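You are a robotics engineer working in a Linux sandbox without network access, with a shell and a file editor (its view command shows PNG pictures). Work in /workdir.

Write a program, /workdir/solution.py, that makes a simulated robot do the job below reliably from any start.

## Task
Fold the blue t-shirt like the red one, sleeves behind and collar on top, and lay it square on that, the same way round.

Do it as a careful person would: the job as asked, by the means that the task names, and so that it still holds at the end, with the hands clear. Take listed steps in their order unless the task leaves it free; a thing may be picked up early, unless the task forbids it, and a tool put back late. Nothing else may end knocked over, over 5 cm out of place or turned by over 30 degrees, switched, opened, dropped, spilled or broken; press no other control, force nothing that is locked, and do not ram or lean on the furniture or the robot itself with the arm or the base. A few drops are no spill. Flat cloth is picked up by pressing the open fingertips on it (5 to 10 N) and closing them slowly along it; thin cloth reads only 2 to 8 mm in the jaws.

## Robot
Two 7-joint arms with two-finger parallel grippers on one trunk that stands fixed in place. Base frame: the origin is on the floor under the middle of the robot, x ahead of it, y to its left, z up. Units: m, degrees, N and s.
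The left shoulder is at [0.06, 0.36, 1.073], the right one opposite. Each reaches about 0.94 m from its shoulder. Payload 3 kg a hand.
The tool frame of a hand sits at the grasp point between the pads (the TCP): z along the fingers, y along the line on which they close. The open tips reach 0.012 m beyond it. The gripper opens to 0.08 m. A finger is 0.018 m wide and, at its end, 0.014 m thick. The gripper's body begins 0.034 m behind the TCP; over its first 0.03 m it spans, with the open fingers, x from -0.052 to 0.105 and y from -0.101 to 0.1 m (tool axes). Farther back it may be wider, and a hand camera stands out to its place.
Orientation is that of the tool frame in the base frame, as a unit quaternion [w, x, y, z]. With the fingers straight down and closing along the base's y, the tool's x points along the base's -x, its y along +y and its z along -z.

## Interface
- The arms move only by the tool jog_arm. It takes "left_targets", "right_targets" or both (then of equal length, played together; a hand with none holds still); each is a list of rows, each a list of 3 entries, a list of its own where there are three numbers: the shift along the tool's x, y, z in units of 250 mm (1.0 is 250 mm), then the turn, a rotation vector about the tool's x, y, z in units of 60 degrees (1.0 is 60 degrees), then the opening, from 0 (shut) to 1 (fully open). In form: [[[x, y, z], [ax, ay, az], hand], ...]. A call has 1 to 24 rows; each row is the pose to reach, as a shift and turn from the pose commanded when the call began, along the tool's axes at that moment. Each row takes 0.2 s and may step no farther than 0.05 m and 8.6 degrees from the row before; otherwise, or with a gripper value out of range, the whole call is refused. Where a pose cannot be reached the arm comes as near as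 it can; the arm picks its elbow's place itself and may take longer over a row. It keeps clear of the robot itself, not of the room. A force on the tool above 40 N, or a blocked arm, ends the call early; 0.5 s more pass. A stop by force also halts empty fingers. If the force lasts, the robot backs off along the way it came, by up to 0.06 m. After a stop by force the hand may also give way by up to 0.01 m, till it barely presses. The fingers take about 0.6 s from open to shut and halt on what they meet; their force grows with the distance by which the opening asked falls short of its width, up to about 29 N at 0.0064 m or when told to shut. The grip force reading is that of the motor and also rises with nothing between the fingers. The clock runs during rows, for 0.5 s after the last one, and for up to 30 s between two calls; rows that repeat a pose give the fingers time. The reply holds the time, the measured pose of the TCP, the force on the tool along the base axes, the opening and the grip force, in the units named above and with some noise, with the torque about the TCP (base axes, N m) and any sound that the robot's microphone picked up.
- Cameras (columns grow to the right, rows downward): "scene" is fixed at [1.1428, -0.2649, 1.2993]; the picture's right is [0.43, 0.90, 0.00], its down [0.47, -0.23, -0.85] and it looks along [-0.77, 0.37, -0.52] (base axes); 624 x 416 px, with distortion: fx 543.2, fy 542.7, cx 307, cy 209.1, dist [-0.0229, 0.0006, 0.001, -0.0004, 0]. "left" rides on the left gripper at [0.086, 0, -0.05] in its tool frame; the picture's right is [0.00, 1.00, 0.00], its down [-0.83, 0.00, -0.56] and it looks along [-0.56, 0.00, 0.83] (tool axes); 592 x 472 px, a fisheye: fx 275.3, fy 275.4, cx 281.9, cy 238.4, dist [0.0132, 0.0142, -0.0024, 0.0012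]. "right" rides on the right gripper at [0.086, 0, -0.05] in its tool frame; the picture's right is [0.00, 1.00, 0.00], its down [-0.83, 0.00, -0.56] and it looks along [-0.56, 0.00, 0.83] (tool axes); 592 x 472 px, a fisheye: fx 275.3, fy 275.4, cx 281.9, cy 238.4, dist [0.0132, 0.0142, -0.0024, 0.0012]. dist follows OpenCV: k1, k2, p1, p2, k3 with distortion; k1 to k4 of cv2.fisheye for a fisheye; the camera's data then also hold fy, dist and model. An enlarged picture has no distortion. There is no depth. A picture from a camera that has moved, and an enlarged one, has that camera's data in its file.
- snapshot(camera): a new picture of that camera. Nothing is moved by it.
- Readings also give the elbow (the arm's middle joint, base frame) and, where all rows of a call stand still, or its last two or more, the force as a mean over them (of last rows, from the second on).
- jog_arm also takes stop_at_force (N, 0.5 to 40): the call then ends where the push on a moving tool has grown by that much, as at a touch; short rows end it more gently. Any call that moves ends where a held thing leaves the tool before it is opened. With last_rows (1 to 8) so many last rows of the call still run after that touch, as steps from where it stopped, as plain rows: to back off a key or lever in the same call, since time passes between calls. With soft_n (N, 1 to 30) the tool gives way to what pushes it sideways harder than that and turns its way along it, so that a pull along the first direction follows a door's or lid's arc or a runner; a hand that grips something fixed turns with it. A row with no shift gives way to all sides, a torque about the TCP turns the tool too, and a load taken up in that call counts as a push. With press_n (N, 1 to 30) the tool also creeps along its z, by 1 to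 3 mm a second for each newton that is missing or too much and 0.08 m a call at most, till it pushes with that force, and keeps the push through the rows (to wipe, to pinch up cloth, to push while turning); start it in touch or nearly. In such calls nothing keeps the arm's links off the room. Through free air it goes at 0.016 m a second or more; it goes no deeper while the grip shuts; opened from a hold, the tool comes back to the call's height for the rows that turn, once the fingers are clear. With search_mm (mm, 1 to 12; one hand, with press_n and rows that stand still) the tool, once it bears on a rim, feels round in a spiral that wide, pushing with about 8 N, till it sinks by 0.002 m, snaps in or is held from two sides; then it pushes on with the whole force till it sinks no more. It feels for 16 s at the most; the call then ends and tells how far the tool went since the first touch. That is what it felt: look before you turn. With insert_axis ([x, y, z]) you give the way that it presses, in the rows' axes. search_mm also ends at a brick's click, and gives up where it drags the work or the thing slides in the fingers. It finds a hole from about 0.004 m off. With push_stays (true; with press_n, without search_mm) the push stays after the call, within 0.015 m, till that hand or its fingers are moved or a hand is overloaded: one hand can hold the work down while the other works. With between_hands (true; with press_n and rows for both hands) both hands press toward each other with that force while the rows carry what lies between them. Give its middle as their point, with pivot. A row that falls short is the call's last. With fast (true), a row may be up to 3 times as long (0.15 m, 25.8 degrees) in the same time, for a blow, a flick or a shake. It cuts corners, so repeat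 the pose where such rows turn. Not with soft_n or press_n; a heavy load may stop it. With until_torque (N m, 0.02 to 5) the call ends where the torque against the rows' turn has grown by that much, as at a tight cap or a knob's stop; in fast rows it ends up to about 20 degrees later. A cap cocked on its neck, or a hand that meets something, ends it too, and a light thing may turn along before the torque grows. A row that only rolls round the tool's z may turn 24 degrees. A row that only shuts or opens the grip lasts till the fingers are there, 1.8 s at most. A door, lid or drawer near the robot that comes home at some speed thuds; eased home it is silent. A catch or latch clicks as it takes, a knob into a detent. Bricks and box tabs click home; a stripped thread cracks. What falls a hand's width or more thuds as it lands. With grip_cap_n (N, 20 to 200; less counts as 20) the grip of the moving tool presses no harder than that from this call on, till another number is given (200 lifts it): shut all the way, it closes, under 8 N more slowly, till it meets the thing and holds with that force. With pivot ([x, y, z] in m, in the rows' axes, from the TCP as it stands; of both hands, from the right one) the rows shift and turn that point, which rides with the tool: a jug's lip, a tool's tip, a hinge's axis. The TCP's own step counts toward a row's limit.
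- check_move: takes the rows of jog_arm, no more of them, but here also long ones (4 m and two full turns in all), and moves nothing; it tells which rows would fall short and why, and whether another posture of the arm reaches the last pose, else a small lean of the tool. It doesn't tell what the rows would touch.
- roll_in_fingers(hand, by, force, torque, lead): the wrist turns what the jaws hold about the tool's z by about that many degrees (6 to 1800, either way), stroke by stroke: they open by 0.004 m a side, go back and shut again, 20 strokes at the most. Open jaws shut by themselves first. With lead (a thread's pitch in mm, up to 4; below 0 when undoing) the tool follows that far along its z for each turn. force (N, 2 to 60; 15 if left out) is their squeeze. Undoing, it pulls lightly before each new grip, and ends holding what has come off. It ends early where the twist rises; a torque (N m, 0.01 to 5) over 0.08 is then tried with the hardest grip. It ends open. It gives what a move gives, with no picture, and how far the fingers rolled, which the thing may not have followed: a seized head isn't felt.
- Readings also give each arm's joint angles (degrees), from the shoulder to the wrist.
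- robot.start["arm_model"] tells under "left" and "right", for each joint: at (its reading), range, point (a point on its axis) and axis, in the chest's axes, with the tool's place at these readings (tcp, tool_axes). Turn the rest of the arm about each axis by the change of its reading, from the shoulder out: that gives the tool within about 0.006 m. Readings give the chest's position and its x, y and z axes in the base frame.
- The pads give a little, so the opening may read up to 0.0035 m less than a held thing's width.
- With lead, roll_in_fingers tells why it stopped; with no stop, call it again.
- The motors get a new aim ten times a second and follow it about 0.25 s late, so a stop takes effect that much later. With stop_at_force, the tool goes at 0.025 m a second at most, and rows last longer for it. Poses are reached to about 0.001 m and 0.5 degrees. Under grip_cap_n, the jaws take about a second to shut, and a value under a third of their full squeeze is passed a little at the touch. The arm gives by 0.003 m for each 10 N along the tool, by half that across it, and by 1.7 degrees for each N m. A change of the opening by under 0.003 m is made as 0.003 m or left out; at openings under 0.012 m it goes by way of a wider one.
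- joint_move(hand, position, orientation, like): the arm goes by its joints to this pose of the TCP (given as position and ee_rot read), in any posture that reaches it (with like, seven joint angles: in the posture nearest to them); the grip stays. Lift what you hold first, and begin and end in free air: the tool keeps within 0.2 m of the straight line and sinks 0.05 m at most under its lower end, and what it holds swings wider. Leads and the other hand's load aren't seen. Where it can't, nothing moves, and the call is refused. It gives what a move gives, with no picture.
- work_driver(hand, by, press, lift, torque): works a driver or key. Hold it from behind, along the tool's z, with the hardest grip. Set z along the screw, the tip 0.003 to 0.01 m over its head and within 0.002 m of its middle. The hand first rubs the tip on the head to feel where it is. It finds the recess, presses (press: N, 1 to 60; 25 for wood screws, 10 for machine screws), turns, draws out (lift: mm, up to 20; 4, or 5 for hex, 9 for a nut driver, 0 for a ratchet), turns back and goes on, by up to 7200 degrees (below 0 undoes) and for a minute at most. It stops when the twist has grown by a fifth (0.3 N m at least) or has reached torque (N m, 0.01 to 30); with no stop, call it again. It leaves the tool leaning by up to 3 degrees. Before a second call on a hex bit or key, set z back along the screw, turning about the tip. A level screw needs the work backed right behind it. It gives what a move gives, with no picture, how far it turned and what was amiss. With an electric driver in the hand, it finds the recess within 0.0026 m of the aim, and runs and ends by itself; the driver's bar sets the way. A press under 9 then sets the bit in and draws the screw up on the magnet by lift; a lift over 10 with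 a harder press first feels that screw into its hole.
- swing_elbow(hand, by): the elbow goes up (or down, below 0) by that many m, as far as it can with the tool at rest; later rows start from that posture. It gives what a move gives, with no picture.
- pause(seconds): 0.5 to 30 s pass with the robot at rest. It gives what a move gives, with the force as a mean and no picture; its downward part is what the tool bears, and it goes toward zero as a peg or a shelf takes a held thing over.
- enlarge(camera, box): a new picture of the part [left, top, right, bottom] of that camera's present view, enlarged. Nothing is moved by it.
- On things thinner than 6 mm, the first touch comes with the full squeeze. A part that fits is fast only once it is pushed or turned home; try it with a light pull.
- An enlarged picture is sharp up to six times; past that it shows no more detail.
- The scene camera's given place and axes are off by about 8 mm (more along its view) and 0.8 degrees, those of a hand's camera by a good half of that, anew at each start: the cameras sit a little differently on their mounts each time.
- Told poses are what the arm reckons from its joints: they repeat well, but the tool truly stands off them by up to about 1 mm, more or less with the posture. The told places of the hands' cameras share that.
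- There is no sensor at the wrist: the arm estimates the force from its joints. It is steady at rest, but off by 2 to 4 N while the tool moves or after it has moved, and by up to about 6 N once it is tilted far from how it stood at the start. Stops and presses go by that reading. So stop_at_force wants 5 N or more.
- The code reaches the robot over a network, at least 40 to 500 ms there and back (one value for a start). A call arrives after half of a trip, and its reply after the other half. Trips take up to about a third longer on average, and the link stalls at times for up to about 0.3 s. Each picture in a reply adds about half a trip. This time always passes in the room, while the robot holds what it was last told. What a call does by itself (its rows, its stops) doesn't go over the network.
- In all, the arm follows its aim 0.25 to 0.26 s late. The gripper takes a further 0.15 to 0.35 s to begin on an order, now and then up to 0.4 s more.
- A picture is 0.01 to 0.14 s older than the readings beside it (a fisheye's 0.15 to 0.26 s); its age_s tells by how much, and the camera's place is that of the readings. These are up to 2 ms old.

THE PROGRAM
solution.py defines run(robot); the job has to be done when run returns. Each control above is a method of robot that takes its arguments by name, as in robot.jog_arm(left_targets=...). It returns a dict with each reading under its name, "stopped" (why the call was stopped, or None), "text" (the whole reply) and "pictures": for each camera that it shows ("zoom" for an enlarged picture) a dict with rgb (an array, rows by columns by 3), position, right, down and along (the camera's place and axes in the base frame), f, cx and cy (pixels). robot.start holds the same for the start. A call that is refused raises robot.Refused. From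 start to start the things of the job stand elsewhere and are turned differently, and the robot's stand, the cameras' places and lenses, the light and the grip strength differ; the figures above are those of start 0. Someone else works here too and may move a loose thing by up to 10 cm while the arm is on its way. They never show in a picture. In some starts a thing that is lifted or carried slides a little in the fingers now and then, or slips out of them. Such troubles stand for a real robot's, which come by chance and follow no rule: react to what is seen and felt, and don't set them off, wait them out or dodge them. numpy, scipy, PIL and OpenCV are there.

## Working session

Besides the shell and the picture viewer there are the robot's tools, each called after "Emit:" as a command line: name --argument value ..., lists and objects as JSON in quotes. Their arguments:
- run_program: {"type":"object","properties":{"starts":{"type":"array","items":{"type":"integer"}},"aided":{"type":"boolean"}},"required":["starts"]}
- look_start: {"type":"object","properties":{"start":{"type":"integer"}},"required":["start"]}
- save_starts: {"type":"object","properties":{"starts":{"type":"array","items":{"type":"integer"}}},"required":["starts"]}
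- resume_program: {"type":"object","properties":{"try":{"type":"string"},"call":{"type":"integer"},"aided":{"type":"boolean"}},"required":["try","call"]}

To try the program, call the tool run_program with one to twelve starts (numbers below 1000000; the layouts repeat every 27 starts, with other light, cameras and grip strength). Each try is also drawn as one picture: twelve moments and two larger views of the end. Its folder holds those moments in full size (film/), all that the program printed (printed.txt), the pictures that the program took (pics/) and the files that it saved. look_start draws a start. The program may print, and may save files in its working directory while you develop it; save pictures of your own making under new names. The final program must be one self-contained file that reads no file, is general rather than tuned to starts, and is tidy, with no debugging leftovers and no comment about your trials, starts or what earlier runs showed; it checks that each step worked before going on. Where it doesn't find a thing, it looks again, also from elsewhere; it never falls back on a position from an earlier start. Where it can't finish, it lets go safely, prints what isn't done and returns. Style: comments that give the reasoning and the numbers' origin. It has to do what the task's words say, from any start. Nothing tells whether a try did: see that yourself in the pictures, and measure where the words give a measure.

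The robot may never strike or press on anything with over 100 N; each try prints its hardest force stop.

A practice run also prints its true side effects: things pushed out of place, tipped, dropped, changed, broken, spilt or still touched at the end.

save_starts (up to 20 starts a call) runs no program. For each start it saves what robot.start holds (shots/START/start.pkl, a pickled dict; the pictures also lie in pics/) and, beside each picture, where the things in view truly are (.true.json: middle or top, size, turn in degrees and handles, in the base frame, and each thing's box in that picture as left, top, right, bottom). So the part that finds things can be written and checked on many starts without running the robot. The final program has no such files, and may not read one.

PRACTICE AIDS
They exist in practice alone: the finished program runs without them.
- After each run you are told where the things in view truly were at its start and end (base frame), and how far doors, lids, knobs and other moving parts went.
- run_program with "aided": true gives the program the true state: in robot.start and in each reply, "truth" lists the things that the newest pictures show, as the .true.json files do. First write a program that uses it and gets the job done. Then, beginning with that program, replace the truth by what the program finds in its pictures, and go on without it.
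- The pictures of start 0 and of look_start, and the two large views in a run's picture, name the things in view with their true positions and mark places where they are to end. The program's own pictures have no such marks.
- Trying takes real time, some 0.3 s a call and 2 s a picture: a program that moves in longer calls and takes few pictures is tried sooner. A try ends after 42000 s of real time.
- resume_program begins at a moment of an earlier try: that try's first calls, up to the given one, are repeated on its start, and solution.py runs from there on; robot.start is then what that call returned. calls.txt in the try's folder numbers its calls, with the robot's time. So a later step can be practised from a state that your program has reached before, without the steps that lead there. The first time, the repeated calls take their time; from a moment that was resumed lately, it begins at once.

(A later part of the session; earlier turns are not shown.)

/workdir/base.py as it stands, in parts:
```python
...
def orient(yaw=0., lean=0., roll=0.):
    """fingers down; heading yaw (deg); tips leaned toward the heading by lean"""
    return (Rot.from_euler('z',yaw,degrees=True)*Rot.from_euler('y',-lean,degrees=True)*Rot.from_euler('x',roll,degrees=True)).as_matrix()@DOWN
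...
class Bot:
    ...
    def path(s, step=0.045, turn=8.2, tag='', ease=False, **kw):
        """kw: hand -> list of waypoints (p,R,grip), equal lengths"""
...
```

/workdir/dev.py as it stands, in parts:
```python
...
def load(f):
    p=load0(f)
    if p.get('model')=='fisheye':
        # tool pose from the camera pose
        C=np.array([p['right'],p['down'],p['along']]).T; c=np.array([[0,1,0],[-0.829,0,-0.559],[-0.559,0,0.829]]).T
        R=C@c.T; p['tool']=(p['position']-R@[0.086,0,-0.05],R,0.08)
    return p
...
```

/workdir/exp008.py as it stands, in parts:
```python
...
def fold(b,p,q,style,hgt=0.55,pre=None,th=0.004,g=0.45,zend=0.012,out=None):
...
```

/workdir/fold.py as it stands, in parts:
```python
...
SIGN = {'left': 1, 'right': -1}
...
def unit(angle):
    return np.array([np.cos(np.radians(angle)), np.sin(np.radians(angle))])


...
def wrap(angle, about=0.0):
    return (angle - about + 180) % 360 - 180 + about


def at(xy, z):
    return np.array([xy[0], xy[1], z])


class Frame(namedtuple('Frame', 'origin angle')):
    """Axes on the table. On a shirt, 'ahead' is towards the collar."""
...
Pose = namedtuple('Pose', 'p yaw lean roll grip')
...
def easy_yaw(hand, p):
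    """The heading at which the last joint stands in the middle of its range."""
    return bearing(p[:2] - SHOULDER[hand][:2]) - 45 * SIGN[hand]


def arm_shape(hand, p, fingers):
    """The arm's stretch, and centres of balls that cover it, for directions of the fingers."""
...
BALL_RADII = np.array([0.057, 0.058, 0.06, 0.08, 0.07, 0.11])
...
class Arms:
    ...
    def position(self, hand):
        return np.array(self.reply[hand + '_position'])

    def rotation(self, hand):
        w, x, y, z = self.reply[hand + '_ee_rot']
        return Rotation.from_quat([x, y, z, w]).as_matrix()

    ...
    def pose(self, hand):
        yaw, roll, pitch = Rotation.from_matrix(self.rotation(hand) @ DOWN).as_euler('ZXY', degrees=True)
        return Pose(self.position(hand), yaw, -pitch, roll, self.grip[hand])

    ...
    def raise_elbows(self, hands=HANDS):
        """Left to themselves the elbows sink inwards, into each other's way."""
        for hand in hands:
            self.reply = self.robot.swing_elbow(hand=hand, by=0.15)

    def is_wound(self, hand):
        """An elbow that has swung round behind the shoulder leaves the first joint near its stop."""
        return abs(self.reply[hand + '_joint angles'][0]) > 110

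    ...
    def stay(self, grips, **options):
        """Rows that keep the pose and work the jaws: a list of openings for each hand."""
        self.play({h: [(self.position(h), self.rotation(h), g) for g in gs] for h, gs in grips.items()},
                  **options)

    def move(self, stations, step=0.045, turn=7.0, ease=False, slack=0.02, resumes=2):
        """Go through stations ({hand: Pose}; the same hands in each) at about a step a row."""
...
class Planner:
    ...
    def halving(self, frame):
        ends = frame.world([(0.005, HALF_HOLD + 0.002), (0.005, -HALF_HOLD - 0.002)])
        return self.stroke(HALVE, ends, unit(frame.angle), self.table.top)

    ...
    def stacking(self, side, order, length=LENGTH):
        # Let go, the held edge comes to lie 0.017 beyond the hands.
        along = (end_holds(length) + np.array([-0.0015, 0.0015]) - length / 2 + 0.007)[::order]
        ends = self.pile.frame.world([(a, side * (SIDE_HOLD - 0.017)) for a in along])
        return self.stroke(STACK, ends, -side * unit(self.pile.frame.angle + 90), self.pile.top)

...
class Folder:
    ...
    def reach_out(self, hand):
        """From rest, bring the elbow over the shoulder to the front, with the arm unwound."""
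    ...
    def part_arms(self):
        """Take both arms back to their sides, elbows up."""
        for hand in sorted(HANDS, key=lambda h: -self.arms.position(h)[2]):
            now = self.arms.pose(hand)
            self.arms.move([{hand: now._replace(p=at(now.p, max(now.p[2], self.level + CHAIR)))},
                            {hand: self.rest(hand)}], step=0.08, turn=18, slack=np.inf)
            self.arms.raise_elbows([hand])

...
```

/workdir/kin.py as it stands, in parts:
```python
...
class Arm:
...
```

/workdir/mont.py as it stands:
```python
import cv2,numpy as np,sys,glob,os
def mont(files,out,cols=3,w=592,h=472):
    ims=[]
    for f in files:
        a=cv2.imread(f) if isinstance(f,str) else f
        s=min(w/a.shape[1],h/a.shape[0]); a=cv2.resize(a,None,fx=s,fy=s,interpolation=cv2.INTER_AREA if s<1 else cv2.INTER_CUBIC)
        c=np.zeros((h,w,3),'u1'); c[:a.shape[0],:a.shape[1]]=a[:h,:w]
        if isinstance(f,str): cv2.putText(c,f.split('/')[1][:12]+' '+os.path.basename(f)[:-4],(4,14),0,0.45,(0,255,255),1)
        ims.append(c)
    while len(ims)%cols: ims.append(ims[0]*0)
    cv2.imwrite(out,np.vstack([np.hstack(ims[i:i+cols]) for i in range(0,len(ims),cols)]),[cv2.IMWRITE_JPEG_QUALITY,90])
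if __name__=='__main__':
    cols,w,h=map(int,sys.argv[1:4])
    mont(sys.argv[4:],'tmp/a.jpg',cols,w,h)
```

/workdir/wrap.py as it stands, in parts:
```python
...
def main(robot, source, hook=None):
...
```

View /workdir/tmp/a.jpg

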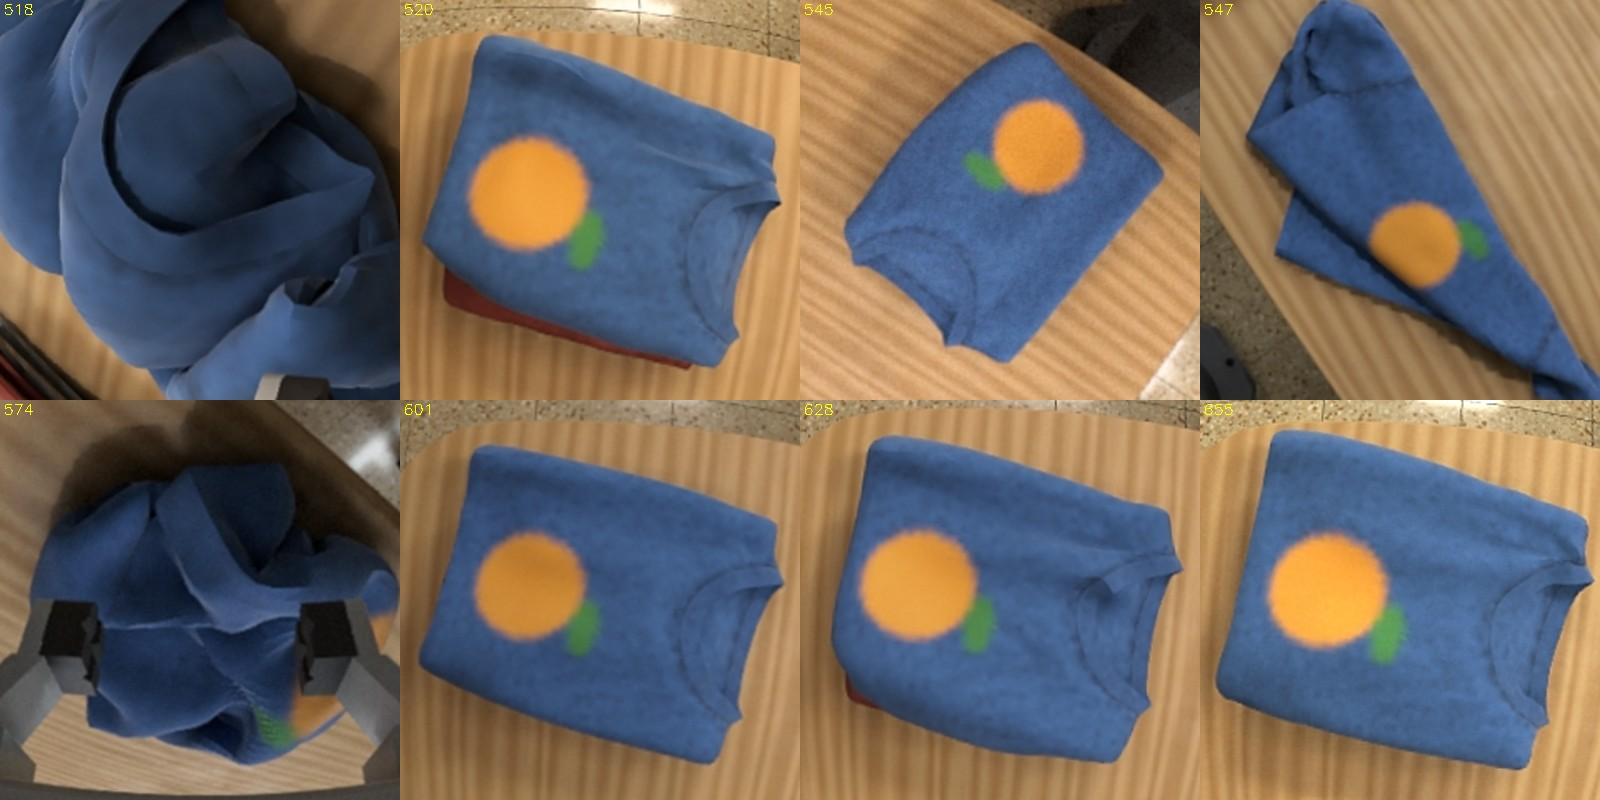

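```bash
cd /workdir && for a in "518 78 92" "518 106 121" "574 92 102" "601 93 99" "628 125 136"; do set -- $a; echo "== $1"; grep "^[0-9]* \[" runs/030_start$1/log.txt | awk -v a=$2 -v b=$3 '$1>=a && $1<=b' | sed 's/, /,/g; s/ F[-0-9.]* w[0-9.]*//g; s/out of reach,approached as far as the arm can//; s/\[[0-9]*\] t=[0-9.]* //' | cut -c1-235; done; cat kin.py; python3 - <<'E'
from dev import *
for k in (518,545,574,601,628):
    st=pickle.load(open(f'runs/030_start{k}/state.pkl','rb')); print(k,st['places'],st['planner'].table)
E
```

```text
== 518
78 spread>take_hanging_tip>turn_holder>move n9 l[0.49,0.101,1.417] e[0.15,0.31,1.38,28,4] r[0.624,-0.179,0.936] e[0.34,-0.37,1.24,-2,46] 
79 spread>take_hanging_tip>move n4 l[0.489,0.101,1.417] e[0.15,0.31,1.38,28,4] r[0.537,-0.066,0.956] e[0.27,-0.33,1.32,6,25] 
80 spread>take_hanging_tip>move n5 l[0.489,0.1,1.417] e[0.15,0.31,1.38,28,4] r[0.514,0.063,0.955] e[0.26,-0.29,1.32,16,28] 
81 spread>take_hanging_tip>stay n1 l[0.489,0.101,1.417] e[0.15,0.31,1.38,28,4] r[0.514,0.063,0.956] e[0.26,-0.29,1.32,16,27] 
82 spread>swing_level>move n24 l[0.25,-0.239,1.13] e[0.12,0.22,1.36,53,14] r[0.252,-0.692,1.131] e[-0.05,-0.32,1.38,-35,-34] 
83 spread>move n13 l[0.249,-0.24,1.087] e[0.13,0.22,1.36,53,15] r[0.25,-0.691,1.045] e[-0.15,-0.44,1.31,3,-50]  !! left hand : row 2 (row 2: the arm would meet the other arm; short by 0.043 m and 0.0 degrees)
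84 spread>move>raise_elbows n0 l[0.248,-0.24,1.087] e[0.13,0.22,1.36,53,15] r[0.249,-0.691,1.044] e[-0.15,-0.44,1.31,3,-50] 
85 spread>move>raise_elbows n0 l[0.248,-0.24,1.087] e[0.13,0.22,1.36,53,15] r[0.25,-0.691,1.044] e[-0.04,-0.34,1.38,-33,-30] 
86 spread>move>move n12 l[0.248,-0.24,1.087] e[0.13,0.22,1.36,53,15] r[0.248,-0.691,1.011] e[-0.16,-0.46,1.3,6,-52]  !! left hand : row 1 (row 1: the arm would meet the other arm; short by 0.043 m and 0.0 degrees)
87 spread>move>move>raise_elbows n0 l[0.248,-0.24,1.087] e[0.13,0.22,1.36,53,15] r[0.248,-0.692,1.012] e[-0.16,-0.46,1.3,6,-52] 
88 spread>move>move>raise_elbows n0 l[0.248,-0.24,1.087] e[0.13,0.22,1.36,53,15] r[0.248,-0.692,1.012] e[-0.04,-0.36,1.39,-28,-28] 
89 spread>move>move>move n12 l[0.248,-0.24,1.079] e[0.13,0.22,1.36,53,15] r[0.246,-0.692,0.986] e[-0.16,-0.47,1.29,9,-53]  !! left hand : row 1 (row 1: the arm would meet the other arm; short by 0.035 m and 0.0 degrees)
90 put_down>stay n1 l[0.248,-0.24,1.079] e[0.13,0.22,1.36,53,15] r[0.247,-0.692,0.986] e[-0.16,-0.47,1.29,9,-53] 
91 put_down>travel>move n11F l[0.36,0.573,1.087] e[-0.08,0.4,1.36,0,-38] r[0.247,-0.691,0.986] e[-0.16,-0.47,1.29,9,-53] 
92 put_down>raise_elbows n0 l[0.36,0.573,1.087] e[-0.05,0.34,1.38,-19,-34] r[0.247,-0.692,0.986] e[-0.16,-0.47,1.29,9,-53] 
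== 518
106 spread>take_cuff>take>raise_elbows n0 l[0.308,-0.406,0.826] e[0.21,0.08,1.15,55,62] r[0.363,-0.573,1.089] e[-0.0,-0.28,1.38,-44,-33] 
108 spread>take_cuff>take>move n9 l[0.306,-0.406,0.754] e[0.21,0.07,1.1,58,71] r[0.363,-0.573,1.09] e[-0.0,-0.28,1.38,-44,-33] 
109 spread>take_cuff>take>press>stay n4 l[0.308,-0.408,0.75] e[0.2,0.07,1.1,58,72] r[0.363,-0.573,1.09] e[-0.0,-0.28,1.38,-44,-33] 
110 spread>take_cuff>take>press>stay n4 l[0.308,-0.408,0.75] e[0.2,0.07,1.1,58,72] r[0.363,-0.573,1.09] e[-0.0,-0.28,1.38,-44,-33] 
111 spread>take_cuff>take>stay n2 l[0.308,-0.409,0.749] e[0.2,0.07,1.1,58,73] r[0.363,-0.573,1.09] e[-0.0,-0.28,1.38,-44,-33] 
112 spread>hang>move n24F l[0.308,-0.408,0.799] e[0.18,0.06,1.07,60,79] r[0.363,-0.573,1.09] e[-0.0,-0.28,1.38,-44,-33]  !! left hand : row 6 (row 6: the arm would meet the other arm; short by 0.017 m and 18.0 degrees)
113 spread>hang>move>raise_elbows n0 l[0.308,-0.408,0.799] e[0.18,0.06,1.07,60,79] r[0.363,-0.573,1.09] e[-0.0,-0.28,1.38,-44,-33] 
114 spread>hang>move>move n24F l[0.308,-0.408,0.799] e[0.18,0.06,1.07,60,79] r[0.363,-0.573,1.09] e[-0.0,-0.28,1.38,-44,-33]  !! left hand : row 1 (row 1: the arm would meet the other arm; short by 0.003 m and 3.0 degrees)
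115 spread>hang>move>move>raise_elbows n0 l[0.308,-0.408,0.799] e[0.18,0.06,1.07,60,79] r[0.363,-0.573,1.09] e[-0.0,-0.28,1.38,-44,-33] 
116 spread>hang>move>move>move n24F l[0.308,-0.408,0.799] e[0.18,0.06,1.07,60,79] r[0.363,-0.573,1.09] e[-0.0,-0.28,1.38,-44,-33]  !! left hand : row 1 (row 1: the arm would meet the other arm; short by 0.003 m and 3.0 degrees)
117 put_down>stay n1 l[0.308,-0.408,0.799] e[0.18,0.06,1.07,60,79] r[0.363,-0.573,1.09] e[-0.0,-0.28,1.38,-44,-33] 
118 put_down>part_arms>move n1 l[0.308,-0.408,0.799] e[0.18,0.06,1.07,60,79] r[0.363,-0.572,1.091] e[-0.01,-0.28,1.38,-44,-33] 
119 put_down>part_arms>raise_elbows n0 l[0.308,-0.408,0.799] e[0.18,0.05,1.07,60,79] r[0.363,-0.572,1.091] e[-0.01,-0.28,1.38,-44,-33] 
120 put_down>part_arms>move n15F l[0.308,-0.408,0.799] e[0.18,0.05,1.07,60,79] r[0.363,-0.572,1.091] e[-0.01,-0.28,1.38,-44,-33]  !! left hand : row 1 (row 1: the arm would meet the other arm; short by 0.076 m and 0.0 degrees)
121 put_down>part_arms>raise_elbows n0 l[0.308,-0.408,0.799] e[0.18,0.05,1.07,60,79] r[0.363,-0.572,1.091] e[-0.01,-0.28,1.38,-44,-33] 
== 574
92 halve>take>stay n2 l[0.656,0.11,0.745] e[0.32,0.24,1.23,24,46] r[0.658,-0.164,0.744] e[0.32,-0.25,1.24,26,44] 
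93 halve>carry_and_lay>move n24 l[0.662,0.055,1.014] e[0.22,0.23,1.32,45,25] r[0.92,-0.054,1.016] e[0.36,-0.28,1.16,10,60] 
94 halve>pause n0 l[0.662,0.055,1.014] e[0.22,0.23,1.32,45,25] r[0.919,-0.054,1.016] e[0.36,-0.28,1.16,10,60] 
95 halve>move n13 l[0.662,0.054,1.009] e[0.22,0.23,1.32,45,26] r[0.919,-0.056,0.988] e[0.38,-0.31,1.14,2,66]  !! left hand : row 1 (row 1: the arm would meet the other arm; short by 0.023 m and 2.0 degrees)
96 halve>move>raise_elbows n0 l[0.662,0.054,1.009] e[0.22,0.23,1.32,45,26] r[0.919,-0.056,0.988] e[0.38,-0.31,1.14,2,66] 
97 halve>move>raise_elbows n0 l[0.662,0.055,1.009] e[0.22,0.23,1.32,45,26] r[0.919,-0.056,0.988] e[0.37,-0.3,1.14,5,64] 
98 halve>move>move n13 l[0.662,0.051,0.974] e[0.24,0.22,1.31,44,30] r[0.919,-0.058,0.952] e[0.38,-0.3,1.12,2,69]  !! left hand : row 2 (row 2: the arm would meet the other arm; short by 0.02 m and 2.0 degrees)
99 halve>move>move>raise_elbows n0 l[0.662,0.051,0.974] e[0.24,0.22,1.31,44,30] r[0.919,-0.058,0.952] e[0.38,-0.3,1.12,3,69] 
100 halve>move>move>raise_elbows n0 l[0.662,0.051,0.974] e[0.24,0.22,1.31,44,30] r[0.919,-0.058,0.952] e[0.38,-0.3,1.12,3,69] 
101 halve>move>move>move n11 l[0.661,0.049,0.969] e[0.24,0.22,1.31,44,30] r[0.916,-0.063,0.946] e[0.38,-0.31,1.12,2,68]  !! left hand : row 1 (row 1: the arm would meet the other arm; short by 0.022 m and 1.0 degrees)
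102 put_down>stay n1 l[0.661,0.049,0.968] e[0.24,0.22,1.31,44,30] r[0.916,-0.063,0.946] e[0.38,-0.31,1.12,2,68] 
== 601
93 halve>take>stay n2 l[0.655,0.091,0.745] e[0.33,0.26,1.23,20,47] r[0.658,-0.182,0.745] e[0.32,-0.26,1.25,21,44] 
94 halve>carry_and_lay>move n24F l[0.622,0.03,1.014] e[0.22,0.24,1.33,37,22] r[0.892,-0.042,1.016] e[0.37,-0.31,1.17,1,60] 
95 halve>pause n0 l[0.622,0.03,1.014] e[0.22,0.24,1.33,37,22] r[0.892,-0.042,1.015] e[0.37,-0.31,1.17,1,60] 
96 halve>move n13 l[0.561,-0.2,0.758] e[0.26,0.11,1.15,52,61] r[0.83,-0.271,0.757] e[0.38,-0.39,1.11,-10,69] 
97 halve>release>stay n1 l[0.561,-0.2,0.758] e[0.26,0.11,1.15,52,61] r[0.83,-0.272,0.757] e[0.38,-0.39,1.11,-10,69] 
98 halve>release>move n3 l[0.527,-0.204,0.874] e[0.23,0.13,1.24,54,45] r[0.848,-0.298,0.871] e[0.37,-0.4,1.16,-12,62] 
99 stack>look_at_pile>look>travel>move n11F l[0.782,0.338,1.018] e[0.31,0.34,1.28,5,37] r[0.364,-0.574,1.093] e[-0.03,-0.31,1.38,-32,-32] 
== 628
125 stack>take>press>stay n4 l[0.672,-0.026,0.747] e[0.33,0.22,1.18,26,57] r[0.613,-0.176,0.749] e[0.32,-0.35,1.27,-2,40] 
126 stack>take>press>stay n4 l[0.672,-0.027,0.747] e[0.33,0.21,1.18,26,57] r[0.614,-0.177,0.748] e[0.32,-0.34,1.27,-2,40] 
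127 stack>take>stay n2 l[0.673,-0.028,0.747] e[0.34,0.22,1.17,26,58] r[0.613,-0.176,0.748] e[0.32,-0.34,1.27,-2,40] 
128 stack>carry_and_lay>move n24F l[0.817,0.207,1.134] e[0.31,0.37,1.28,-12,37] r[0.653,0.209,1.135] e[0.29,-0.22,1.25,22,43]  !! left hand : row 22 (row 22: the arm would meet the other arm; short by 0.006 m and 2.0 degrees) !! right 
129 stack>carry_and_lay>move>raise_elbows n0 l[0.817,0.207,1.134] e[0.31,0.35,1.29,-5,35] r[0.653,0.209,1.134] e[0.29,-0.22,1.25,22,43] 
130 stack>carry_and_lay>move>raise_elbows n0 l[0.817,0.207,1.134] e[0.31,0.35,1.29,-5,35] r[0.654,0.208,1.135] e[0.28,-0.21,1.26,26,42] 
131 stack>carry_and_lay>move>move n7 l[0.82,0.218,1.137] e[0.3,0.33,1.29,10,33] r[0.654,0.231,1.137] e[0.29,-0.21,1.25,27,43] 
134 stack>move n9 l[0.818,0.176,1.061] e[0.32,0.3,1.26,14,41] r[0.65,0.18,1.052] e[0.29,-0.23,1.27,23,40]  !! left hand : row 4 (row 4: the arm would meet the other arm; short by 0.013 m and 1.0 degrees)
135 stack>move>raise_elbows n0 l[0.818,0.176,1.061] e[0.32,0.3,1.26,14,40] r[0.65,0.181,1.053] e[0.29,-0.23,1.27,23,40] 
136 stack>move>raise_elbows n0 l[0.818,0.176,1.061] e[0.32,0.3,1.26,14,40] r[0.649,0.181,1.052] e[0.26,-0.2,1.27,36,38] 
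import numpy as np
from base import orient, Rot
def rodr(a,t):
    K=np.array([[0,-a[2],a[1]],[a[2],0,-a[0]],[-a[1],a[0],0]]); return np.eye(3)+np.sin(t)*K+(1-np.cos(t))*K@K
class Arm:
    def __init__(s,m,chest=(0,0,1.073)):
        s.at=np.radians(m['at']); s.lim=np.radians(m['range']); s.pt=np.array(m['point'])+chest
        s.ax=np.array(m['axis']); s.ax/=np.linalg.norm(s.ax,axis=1)[:,None]; s.tcp=np.array(m['tcp'])+chest; s.R=np.array(m['tool_axes']).T
    def fk(s,q):
        R=np.eye(3); t=np.zeros(3); P=[];A=[]
        for i in range(7):
            P.append(R@s.pt[i]+t); A.append(R@s.ax[i])
            Ri=rodr(s.ax[i],q[i]-s.at[i]); t=t+R@(s.pt[i]-Ri@s.pt[i]); R=R@Ri
        p=R@s.tcp+t; P=np.array(P);A=np.array(A)
        return p,R@s.R,np.vstack([np.cross(A,p-P).T,A.T*0.3]),P
    def ik(s,q,p,R,n=30):
        q=q.copy(); mid=s.lim.mean(1); half=(s.lim[:,1]-s.lim[:,0])/2
        for _ in range(n):
            pp,RR,J,_=s.fk(q); e=np.r_[p-pp,0.3*Rot.from_matrix(R@RR.T).as_rotvec()]
            Ji=J.T@np.linalg.inv(J@J.T+1e-3*np.eye(6))
            g=-0.1*((q-mid)/half)**3
            q=np.clip(q+Ji@e+(np.eye(7)-np.linalg.pinv(J)@J)@g,s.lim[:,0],s.lim[:,1])
        pp,RR,J,P=s.fk(q)
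        return q,np.linalg.norm(p-pp),np.degrees(Rot.from_matrix(R@RR.T).magnitude()),P
    def go(s,q,p,R):
        p0,R0,_,_=s.fk(q); rv=Rot.from_matrix(R0.T@R).as_rotvec()
        for k in np.linspace(0.1,1,10): q,e,a,P=s.ik(q,p0+(np.array(p)-p0)*k,R0@Rot.from_rotvec(rv*k).as_matrix(),6)
        return s.ik(q,np.array(p),R)
if __name__=='__main__':
    import pickle
    d=pickle.load(open('shots/0/start.pkl','rb'))
    A={h:Arm(d['arm_model'][h]) for h in ('left','right')}
    for h,p,o in [('left',[0.4,0.4,1.15],(-55,70)),('right',[.45,-.1,1.45],(90,0)),('right',[.45,-.1,1.45],(0,0)),('right',[.45,-.1,1.45],(170,0)),('right',[.45,-.1,1.45],(-90,0)),('left',[.45,-.1,.97],(-50,90)),('left',[.45,-.1,.97],(-90,90)),('left',[.45,-.1,.97],(-20,90)),('left',[.45,-.1,.97],(-50,75)),('left',[.45,-.1,1.17],(-50,90)),('left',[.45,.15,.97],(-90,90)),('left',[.35,.1,.97],(-70,80)),('left',[.55,0,.97],(-60,80)),('left',[.45,.1,1.45],(-170,0)),('left',[.45,.1,1.45],(100,0))]:
        q,e,a,P=A[h].go(A[h].at,p,orient(*o)); print(h,p,o,np.degrees(q).round(),round(e,3),round(a,1),'elbow',P[3].round(2),'wrist',P[4].round(2))
    import json
    print(np.degrees(A['right'].go(A['right'].at,[0.6592, -0.0204, 1.0008],orient(30,0))[0]).round(), 'real [19.1, 29.0, 12.8, 89.0, -6.9, 63.0, 3.5]')
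518 (Frame(origin=array([ 0.5035, -0.4665]), angle=np.float64(0.0)), Frame(origin=array([ 0.4885, -0.4965]), angle=np.float64(75.0))) Slab(frame=Frame(origin=array([ 0.555, -0.32 ]), angle=np.float64(0.0)), half=array([0.2765, 0.4165]), top=np.float64(0.7303999999999999))
545 (Frame(origin=array([ 0.5635, -0.4165]), angle=np.float64(-7.5)), Frame(origin=array([ 0.5035, -0.4915]), angle=np.float64(75.0))) Slab(frame=Frame(origin=array([ 0.555, -0.315]), angle=np.float64(0.0)), half=array([0.2765, 0.4165]), top=np.float64(0.7308))
574 (Frame(origin=array([ 0.7735, -0.0165]), angle=np.float64(0.0)), Frame(origin=array([ 0.6985, -0.2265]), angle=np.float64(67.5))) Slab(frame=Frame(origin=array([0.8575, 0.1325]), angle=np.float64(0.0)), half=array([0.279, 0.419]), top=np.float64(0.7291))
601 (Frame(origin=array([ 0.7685, -0.0315]), angle=np.float64(0.0)), Frame(origin=array([ 0.6935, -0.2415]), angle=np.float64(75.0))) Slab(frame=Frame(origin=array([0.8525, 0.1325]), angle=np.float64(0.0)), half=array([0.279, 0.419]), top=np.float64(0.7305))
628 (Frame(origin=array([ 0.7685, -0.0165]), angle=np.float64(0.0)), Frame(origin=array([ 0.6935, -0.2265]), angle=np.float64(67.5))) Slab(frame=Frame(origin=array([0.8525, 0.13  ]), angle=np.float64(0.0)), half=array([0.279 , 0.4165]), top=np.float64(0.7303))
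```

```bash
cd /workdir && grep -ln check_move *.py src_*/*.py; grep -n -B3 -A12 check_move exp0*.py base.py 2>/dev/null | head -60; cat > t36.py <<'E'
from dev import *
def gaps(st):
    b={h:F.arm_shape(h,q.p,F.orient(q.yaw,q.lean,q.roll)[:,2]) for h,q in st.items()}
    g=np.linalg.norm(b['left'][1][:,None]-b['right'][1],axis=-1)-F.BALL_RADII-F.BALL_RADII[:,None]
    return f"{[(q.p.round(2).tolist(),round(q.yaw),int(q.lean),int(q.roll)) for q in st.values()]} gap {g.min():.3f} {[int(i) for i in np.unravel_index(g.argmin(),g.shape)]} stretch {[round(float(v[0]),2) for v in b.values()]}"
for k in (574,601,545):
    st=pickle.load(open(f'runs/030_start{k}/state.pkl','rb')); P=st['planner']
    print(k); [print('  ',gaps(s)) for s in P.halving(st['places'][1])[1]]
st=pickle.load(open(f'runs/030_start628/state.pkl','rb')); P=st['planner']
for k in (520,547,601,628,655):
  for fn,s,r in pickle.load(open(f'runs/030_start{k}/snaps.pkl','rb')):
    if 'check' in s:
        t=[t for t in r['truth'] if 'red' in t['name']]
        if t: print(k,t[0]['centre'],t[0]['yaw'])
        else: print(k,last)
    t=[t for t in r['truth'] if 'red' in t['name']]
    if t: last=(t[0]['centre'],t[0]['yaw'])
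P.pile=P.pile._replace(frame=F.Frame(np.array([0.728,0.185]),-4))
[print('  ',gaps(s)) for s in P.stacking(1,-1)[1]]
E
python3 t36.py
```

```text
wrap.py
574
   [([0.66, 0.05, 1.02], 338, 5, 25), ([0.92, -0.05, 1.02], 158, -28, -50)] gap 0.043 [1, 3] stretch [0.6, 0.7]
   [([0.66, 0.05, 0.95], 338, 0, 20), ([0.92, -0.06, 0.95], 158, -28, -50)] gap 0.045 [1, 3] stretch [0.6, 0.7]
   [([0.6, -0.1, 0.82], 338, 14, 25), ([0.86, -0.21, 0.82], 158, 0, -25)] gap 0.043 [1, 3] stretch [0.61, 0.69]
   [([0.57, -0.17, 0.76], 338, 14, 20), ([0.83, -0.28, 0.76], 158, 0, -25)] gap 0.040 [1, 3] stretch [0.65, 0.66]
601
   [([0.62, 0.03, 1.02], 345, 5, 20), ([0.89, -0.04, 1.02], 165, -14, -50)] gap 0.046 [1, 3] stretch [0.59, 0.69]
   [([0.62, 0.03, 0.95], 345, 10, 20), ([0.89, -0.05, 0.95], 165, -14, -50)] gap 0.044 [1, 3] stretch [0.56, 0.69]
   [([0.58, -0.13, 0.82], 345, 14, 15), ([0.85, -0.2, 0.82], 165, 0, -25)] gap 0.039 [1, 3] stretch [0.61, 0.69]
   [([0.56, -0.2, 0.76], 345, 14, 15), ([0.83, -0.27, 0.76], 165, 5, -25)] gap 0.041 [1, 4] stretch [0.67, 0.69]
545
   [([0.43, -0.22, 1.02], 345, 0, 10), ([0.7, -0.29, 1.02], 165, 5, -40)] gap 0.028 [1, 3] stretch [0.65, 0.55]
   [([0.43, -0.22, 0.95], 345, 0, 10), ([0.7, -0.3, 0.95], 165, 10, -40)] gap 0.028 [1, 4] stretch [0.64, 0.56]
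   [([0.39, -0.38, 0.82], 345, 14, -10), ([0.66, -0.45, 0.82], 165, 0, -25)] gap 0.042 [1, 4] stretch [0.67, 0.52]
   [([0.37, -0.45, 0.78], 345, 14, -40), ([0.64, -0.52, 0.76], 165, 0, -25)] gap 0.106 [0, 3] stretch [0.7, 0.53]
520 [0.744, 0.186, 0.761] -95.0
547 [0.743, 0.186, 0.761] -95.0
601 [0.686, 0.118, 0.761] -102.0
628 [0.741, 0.187, 0.761] -95.0
655 [0.742, 0.188, 0.761] -95.0
   [([0.81, 0.22, 1.14], 176, -7, 25), ([0.64, 0.23, 1.14], -4, 5, 30)] gap 0.041 [3, 0] stretch [0.69, 0.69]
   [([0.81, 0.22, 1.1], 176, -7, 20), ([0.64, 0.23, 1.1], -4, 5, 30)] gap 0.040 [3, 0] stretch [0.68, 0.68]
   [([0.8, 0.13, 1.02], 176, 0, 30), ([0.63, 0.14, 1.02], -4, 10, 15)] gap 0.042 [3, 1] stretch [0.68, 0.63]
   [([0.8, 0.07, 0.96], 176, 0, 25), ([0.63, 0.08, 0.96], -4, 10, 15)] gap 0.043 [3, 1] stretch [0.69, 0.58]
   [([0.8, 0.1, 0.92], 176, 5, 35), ([0.63, 0.11, 0.92], -4, 14, 5)] gap 0.027 [3, 1] stretch [0.69, 0.61]
   [([0.81, 0.19, 0.84], 176, 5, 35), ([0.64, 0.2, 0.84], -4, 14, 15)] gap 0.041 [3, 1] stretch [0.69, 0.65]
   [([0.81, 0.26, 0.8], 176, 5, 25), ([0.64, 0.27, 0.8], -4, 14, 25)] gap 0.041 [3, 1] stretch [0.69, 0.69]
```

```bash
cd /workdir && cat >> hooks.py <<'E'

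def rows_for(F,a,stations):
    o={}
    for h in stations[0]:
        p0,r0=a.position(h),a.rotation(h)
        o[h+'_targets']=[[((s[h].p-p0)@r0/0.25).tolist(),(F.Rotation.from_matrix(r0.T@F.orient(s[h].yaw,s[h].lean,s[h].roll)).as_rotvec(degrees=True)/60).tolist(),0.0] for s in stations]
    return o
def gap_of(F,st):
    b={h:F.arm_shape(h,q.p,F.orient(q.yaw,q.lean,q.roll)[:,2]) for h,q in st.items()}
    g=np.linalg.norm(b['left'][1][:,None]-b['right'][1],axis=-1)-F.BALL_RADII-F.BALL_RADII[:,None]
    return g.min(),max(v[0] for v in b.values()),min(v[0] for v in b.values())
def meet_test(F,robot,k,n=40):
    """hands face each other in the air and close in till the arms would meet"""
    import pickle,time
    rng=np.random.default_rng(k); f=F.Folder(robot); f.level=0.73; a=f.arms; out=[]
    a.stay({h:[0] for h in F.HANDS})
    def station(c,yaw,span,z,L,T):
        return {h:F.Pose(F.at(c+F.SIGN[h]*span/2*F.unit(yaw),z),yaw+90+90*F.SIGN[h],L[i],F.SIGN[h]*T[i],0.0) for i,h in enumerate(F.HANDS)}
    while len(out)<n:
        c=np.array([rng.uniform(0.33,0.8),rng.uniform(-0.5,0.5)]); yaw=90+rng.uniform(-100,100); z=rng.uniform(0.95,1.05)
        L=rng.uniform(-28,14,2); T=rng.uniform(-50,50,2); span=rng.choice([0.17,0.17,0.28,0.28,0.44])
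        st=station(c,yaw,span,z,L,T); g,hi,lo=gap_of(F,st)
        far=station(c,yaw,span+0.12,z,L,T); g2,hi2,lo2=gap_of(F,far)
        near=station(c,yaw,span-0.09,z,L,T)
        if not(0.0<g<0.05 and hi<0.70 and lo2>0.3 and g2>0.07 and hi2<0.715 and gap_of(F,near)[0]<0.0) or max(abs(F.wrap(q.yaw-F.easy_yaw(h,q.p))) for h,q in st.items())>140: continue
        try:
            a.move([far],step=0.12,turn=22,resumes=1); a.raise_elbows()
        except F.Failed as e:
            print('skip',e); out.append((None,far,{x:y for x,y in a.reply.items() if x!='pictures'},None))
            try: f.part_arms()
            except F.Failed: pass
            continue
        t=time.time(); ck=robot.check_move(**rows_for(F,a,[station(c,yaw,s,z,L,T) for s in np.linspace(span+0.11,span-0.09,21)]))['text']; t=time.time()-t
        a.move([near],step=0.005,slack=np.inf)
        print('check',round(t,1),ck[:300].replace('\n',' | '))
        out.append((st,{h:a.pose(h) for h in F.HANDS},{x:y for x,y in a.reply.items() if x!='pictures'},ck))
        pickle.dump(out,open('meet.pkl','wb'))
        a.move([far],slack=np.inf)
        if any(a.is_wound(h) for h in F.HANDS):
            f.part_arms(); [f.reach_out(h) for h in F.HANDS]
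    f.part_arms(); return True
E
cat > solution.py <<'E'
import sys
sys.path.insert(0,'/workdir')
import wrap, hooks
def run(robot): wrap.main(robot,open('/workdir/fold.py').read(),lambda F,r,k: hooks.meet_test(F,r,k,110))
E
```

```text
(no output)
```

Emit:
run_program --starts '[7,34]' --aided true

```text
start 7: the program ran to its end; ended at 1599 s after 862 calls; force stops 3, the hardest at 43 N; side effects: none; picture: runs/031_start7/film.png
truly, at the start (base frame, m): blue t-shirt middle [0.717, 0.09, 0.752], its own corners (two of the hem, then the upper outer ends) [[0.67, 0.06, 0.733], [0.72, 0.097, 0.732], [0.758, 0.034, 0.731], [0.658, 0.198, 0.732]], the middle of its top edge [0.758, 0.131, 0.732], 22% lying open; folded red t-shirt middle [0.781, 0.405, 0.761], turned -97.0 degrees; folded white t-shirt middle [0.787, 0.399, 0.74], turned -98.0 degrees
truly, at the end (base frame, m): blue t-shirt middle [0.717, 0.09, 0.752], its own corners (two of the hem, then the upper outer ends) [[0.67, 0.06, 0.733], [0.72, 0.097, 0.732], [0.758, 0.034, 0.731], [0.658, 0.198, 0.732]], the middle of its top edge [0.758, 0.131, 0.732], 22% lying open

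start 34: the program ran to its end; ended at 2119 s after 1028 calls; force stops 2, the hardest at 45 N; side effects: none; picture: runs/031_start34/film.png
truly, at the start (base frame, m): blue t-shirt middle [0.717, 0.09, 0.752], its own corners (two of the hem, then the upper outer ends) [[0.67, 0.06, 0.733], [0.72, 0.096, 0.732], [0.758, 0.033, 0.731], [0.658, 0.198, 0.732]], the middle of its top edge [0.758, 0.131, 0.732], 22% lying open; folded red t-shirt middle [0.781, 0.405, 0.761], turned -97.0 degrees; folded white t-shirt middle [0.787, 0.399, 0.74], turned -98.0 degrees
truly, at the end (base frame, m): blue t-shirt middle [0.717, 0.09, 0.752], its own corners (two of the hem, then the upper outer ends) [[0.67, 0.06, 0.733], [0.72, 0.096, 0.732], [0.758, 0.033, 0.731], [0.658, 0.198, 0.732]], the middle of its top edge [0.758, 0.131, 0.732], 22% lying open
```

```bash
cd /workdir; grep "^check" runs/031_start7/log.txt | head -4 | cut -c1-330; grep -h '!!' runs/031_start*/log.txt | grep -o "(row [0-9]*: [^;]*;\|stopped in row [0-9]* ([a-z ]*): [^;]*" | sed 's/row [0-9]*//' | sort | uniq -c | sort -rn; grep -h "passed its limit" runs/031_start*/log.txt | sed 's/, /,/g' | cut -c1-230; cat > t37.py <<'E'
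from dev import *
import kin,re
A={h:kin.Arm(pickle.load(open('shots/0/start.pkl','rb'))['arm_model'][h]) for h in F.HANDS}
D=[d for k in (7,34) for d in pickle.load(open(f'runs/031_start{k}/meet.pkl','rb'))]
def why(r):
    t=r['text']
    return 'meet' if 'other arm' in t else 'other' if ('out of reach' in t or r['stopped']) else 'free'
if __name__=='__main__':
    import hooks
    print(A['left'].pt.round(3),A['left'].ax.round(2),A['left'].tcp)
    for w in ('meet','free','other'):
        g=[hooks.gap_of(F,d[1])[0] for d in D if d[0] and why(d[2])==w]
        print(w,len(g),np.percentile(g,[0,5,25,50,75,95,100]).round(3) if g else '')
    print('skips',sum(d[0] is None for d in D))
E
python3 t37.py
```

```text
check 0.3 every row is in reach
check 0.3 left hand would fall short: row 16 (row 16: the arm would meet the other arm; short by 0.003 m and 0.0 degrees; another posture of the arm reaches the last pose)
check 0.3 left hand would fall short: row 14 (row 14: the arm would meet the other arm; short by 0.003 m and 0.0 degrees; another posture of the arm reaches the last pose)
check 0.3 every row is in reach
    111 stopped in  (left hand): the arm was blocked (arm near the other arm)
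     62 (: the arm would meet the other arm;
     11 stopped in  (left hand): the arm was blocked (hand on the other arm)
      3 (: the arm would meet the robot's body;
      3 (: the arm is stretched;
      1 stopped in  (right hand): the force on the tool passed its limit at 43 N (the readings are from after the stop) (hand on the other arm)
      1 stopped in  (right hand): the arm was blocked (forearm on the other arm)
      1 stopped in  (right hand): the arm was blocked (arm near the robot's body)
      1 stopped in  (left hand): the force on the tool passed its limit at 45 N (the readings are from after the stop) (hand on the other arm)
      1 stopped in  (left hand): the force on the tool passed its limit at 43 N (the readings are from after the stop) (hand on the other arm)
      1 stopped in  (left hand): the force on the tool passed its limit at 42 N (the readings are from after the stop) (hand on the other arm)
      1 stopped in  (left hand): the force on the tool passed its limit at 40 N (the readings are from after the stop) (hand on the other arm)
534 [653] t=1100.0  n22 l[0.648,0.054,1.046] F0.8 w0.0099 e[0.21,0.34,1.36,-14,15] r[0.562,-0.048,1.048] F1.4 w0.0 e[0.22,-0.19,1.3,-119,-34] !! stopped in row 21 (left hand): the force on the tool passed its limit at 45 N (the re
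640 [812] t=1328.6  n22 l[0.485,0.064,0.958] F1.2 w0.0099 e[0.21,0.45,1.35,-58,27] r[0.374,0.067,0.954] F0.4 w0.0 e[0.2,-0.34,1.37,-26,16] !! stopped in row 22 (left hand): the force on the tool passed its limit at 43 N (the readi
331 [335] t=591.6  n22 l[0.581,-0.043,0.997] F-0.9 w0.0 e[0.22,0.18,1.29,-119,-37] r[0.687,-0.059,0.999] F0.6 w0.0099 e[0.3,-0.47,1.26,-40,48] !! stopped in row 22 (right hand): the force on the tool passed its limit at 43 N (the 
684 [789] t=1263.3  n22 l[0.541,0.178,1.038] F-0.3 w0.0099 e[0.09,0.39,1.4,49,-13] r[0.537,0.08,1.044] F-1.1 w0.0 e[0.3,-0.21,1.24,25,46] !! stopped in row 22 (left hand): the force on the tool passed its limit at 42 N (the readin
857 [1025] t=1589.7  n21 l[0.316,-0.184,0.985] F1.2 w0.0099 e[0.17,0.24,1.36,37,16] r[0.364,-0.27,0.987] F-2.0 w0.0 e[0.17,-0.61,1.25,98,-61] !! stopped in row 21 (left hand): the force on the tool passed its limit at 40 N (the re
[[0.06  0.36  1.073]
 [0.06  0.36  1.073]
 [0.08  0.357 1.388]
 [0.16  0.338 1.383]
 [0.53  0.251 1.287]
 [0.53  0.251 1.287]
 [0.616 0.23  1.18 ]] [[ 0.    0.   -1.  ]
 [ 0.14  0.99  0.  ]
 [-0.06  0.01 -1.  ]
 [ 0.23  0.97 -0.01]
 [-0.87  0.21  0.44]
 [ 0.23  0.97 -0.  ]
 [ 0.    0.    1.  ]] [0.6157 0.2302 1.08  ]
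meet 156 [-0.038 -0.019 -0.008 -0.001  0.015  0.074  0.094]
free 51 [-0.057 -0.049 -0.027 -0.014 -0.004  0.001  0.009]
other 3 [-0.02  -0.019 -0.016 -0.012 -0.001  0.007  0.009]
skips 10
```

```bash
cd /workdir && cat > t38.py <<'E'
from t37 import *
import hooks
from scipy.optimize import least_squares
U=np.array([0,0,1.])
def nrm(v): return v/np.linalg.norm(v,axis=-1,keepdims=True)
def shape(hand,p,fingers,it=3):
    S=F.SHOULDER[hand]; last=p-0.207*fingers; fore=nrm(last-S-0.2*U)
    for _ in range(it):
        wrist=last-0.088*nrm(fore-(fore@fingers)*fingers)
        d=np.linalg.norm(wrist-S); line=(wrist-S)/d; up=nrm(U-line[2]*line)
        a=np.arccos(np.clip((d*d+0.393**2-0.327**2)/(2*d*0.393),-1,1))+np.radians(12)
        fore=np.cos(a)*line-np.sin(a)*up
    return d,last,wrist,fore
S=[]
for d in D:
    if not d[0] or why(d[2])=='other': continue
    r=d[2]; e={}
    for h in F.HANDS:
        q=np.radians(r[h+'_joint angles']); p,R,J,P=A[h].fk(q); ax=J[3:].T/0.3
        m=shape(h,p,R[:,2]); old=F.arm_shape(h,p,R[:,2])
        e[h]=dict(p=p,R=R,wrist=P[4],fore=-ax[4],elbow=P[3],m=m,old=old,q=np.degrees(q),ax=ax)
    S.append((why(r),'hand on' in r['text'],e))
if __name__=='__main__':
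    ew=np.array([[np.linalg.norm(x['wrist']-x['m'][2]),np.linalg.norm(x['wrist']-x['old'][1][2]),np.degrees(np.arccos(x['fore']@x['m'][3])),np.degrees(np.arccos(x['fore']@nrm(x['old'][1][2]-x['old'][1][3]))),np.linalg.norm(x['wrist']-F.SHOULDER[h])-x['m'][0],np.linalg.norm(x['wrist']-F.SHOULDER[h])-x['old'][0]] for _,_,e in S for h,x in e.items()])
    print(np.percentile(ew,[5,25,50,75,90],axis=0).round(3))
    good=[s for s in S if all(np.degrees(np.arccos(x['fore']@x['m'][3]))<12 for x in s[2].values())]
    print(len(S),len(good))
    def balls(x,h,kind):
        f=x['R'][:,2]; p=x['p']
        if kind=='old': return x['old'][1][:5]
        w,fo=(x['wrist'],x['fore']) if kind=='true' else x['m'][2:]
        return np.array([p-0.08*f,p-0.207*f,w,w-0.12*fo,w-0.26*fo,p-0.14*f,p-0.25*f,w-0.06*fo,w-0.19*fo,w-0.33*fo])
    for kind in ('old','new','true'):
        Dm=np.array([np.linalg.norm(balls(e['left'],'left',kind)[:,None]-balls(e['right'],'right',kind),axis=-1) for _,_,e in good]); meet=np.array([w=='meet' for w,_,_ in good])
        G=lambda r:(Dm-r-r[:,None]).min((1,2))
        best=None
        for seed in range(30):
            r0=np.random.default_rng(seed).uniform(0.045,0.075,Dm.shape[1])
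            s=least_squares(lambda r:np.r_[np.where(meet,G(r),np.minimum(G(r),0)),0.1*(r-0.06)],r0,loss='soft_l1',f_scale=0.005)
            if best is None or s.cost<best.cost: best=s
        g=G(best.x); print(kind,best.x.round(3),'meet',np.percentile(g[meet],[0,5,25,50,75,90,95,100]).round(3),'free',np.percentile(g[~meet],[0,5,25,50]).round(3))
E
python3 t38.py
```

```text
[[ 2.00000e-03  3.00000e-03  1.95900e+00  1.15540e+01 -7.00000e-03
   0.00000e+00]
 [ 7.00000e-03  1.60000e-02  8.51500e+00  2.19290e+01 -1.00000e-03
   1.00000e-03]
 [ 1.40000e-02  3.00000e-02  8.65980e+01  8.67240e+01  1.00000e-03
   5.00000e-03]
 [ 3.20000e-02  4.90000e-02  1.71079e+02  1.57286e+02  7.00000e-03
   1.40000e-02]
 [ 5.70000e-02  6.50000e-02  1.76551e+02  1.63530e+02  1.70000e-02
   2.70000e-02]]
207 0Traceback (most recent call last):
  File "/workdir/t38.py", line 38, in <module>
    r0=np.random.default_rng(seed).uniform(0.045,0.075,Dm.shape[1])
                                                       ~~~~~~~~^^^
IndexError: tuple index out of range
```

```bash
cd /workdir && sed -i 's/fore=-ax\[4\]/fore=ax[4]*np.sign(ax[4]@(P[4]-P[3]))/; s/^U=np.array/np.set_printoptions(suppress=True,linewidth=200); U=np.array/' t38.py && python3 t38.py
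```

```text
[[ 0.002  0.003  0.992  9.131 -0.007  0.   ]
 [ 0.007  0.016  4.267 17.673 -0.001  0.001]
 [ 0.014  0.03   8.719 22.251  0.001  0.005]
 [ 0.032  0.049 17.784 25.959  0.007  0.014]
 [ 0.057  0.065 34.443 32.067  0.017  0.027]]
207 74
old [0.057 0.042 0.105 0.04  0.062] meet [-0.045 -0.024 -0.006  0.001  0.017  0.051  0.067  0.114] free [-0.014 -0.007 -0.003  0.003]
new [0.056 0.051 0.101 0.06  0.06  0.057 0.042 0.06  0.098 0.138] meet [-0.05  -0.047 -0.006  0.003  0.02   0.045  0.057  0.066] free [-0.038 -0.021 -0.011 -0.002]
true [0.056 0.035 0.099 0.057 0.062 0.056 0.042 0.048 0.106 0.142] meet [-0.047 -0.042 -0.005  0.002  0.014  0.024  0.036  0.042] free [-0.035 -0.019 -0.004 -0.001]
```

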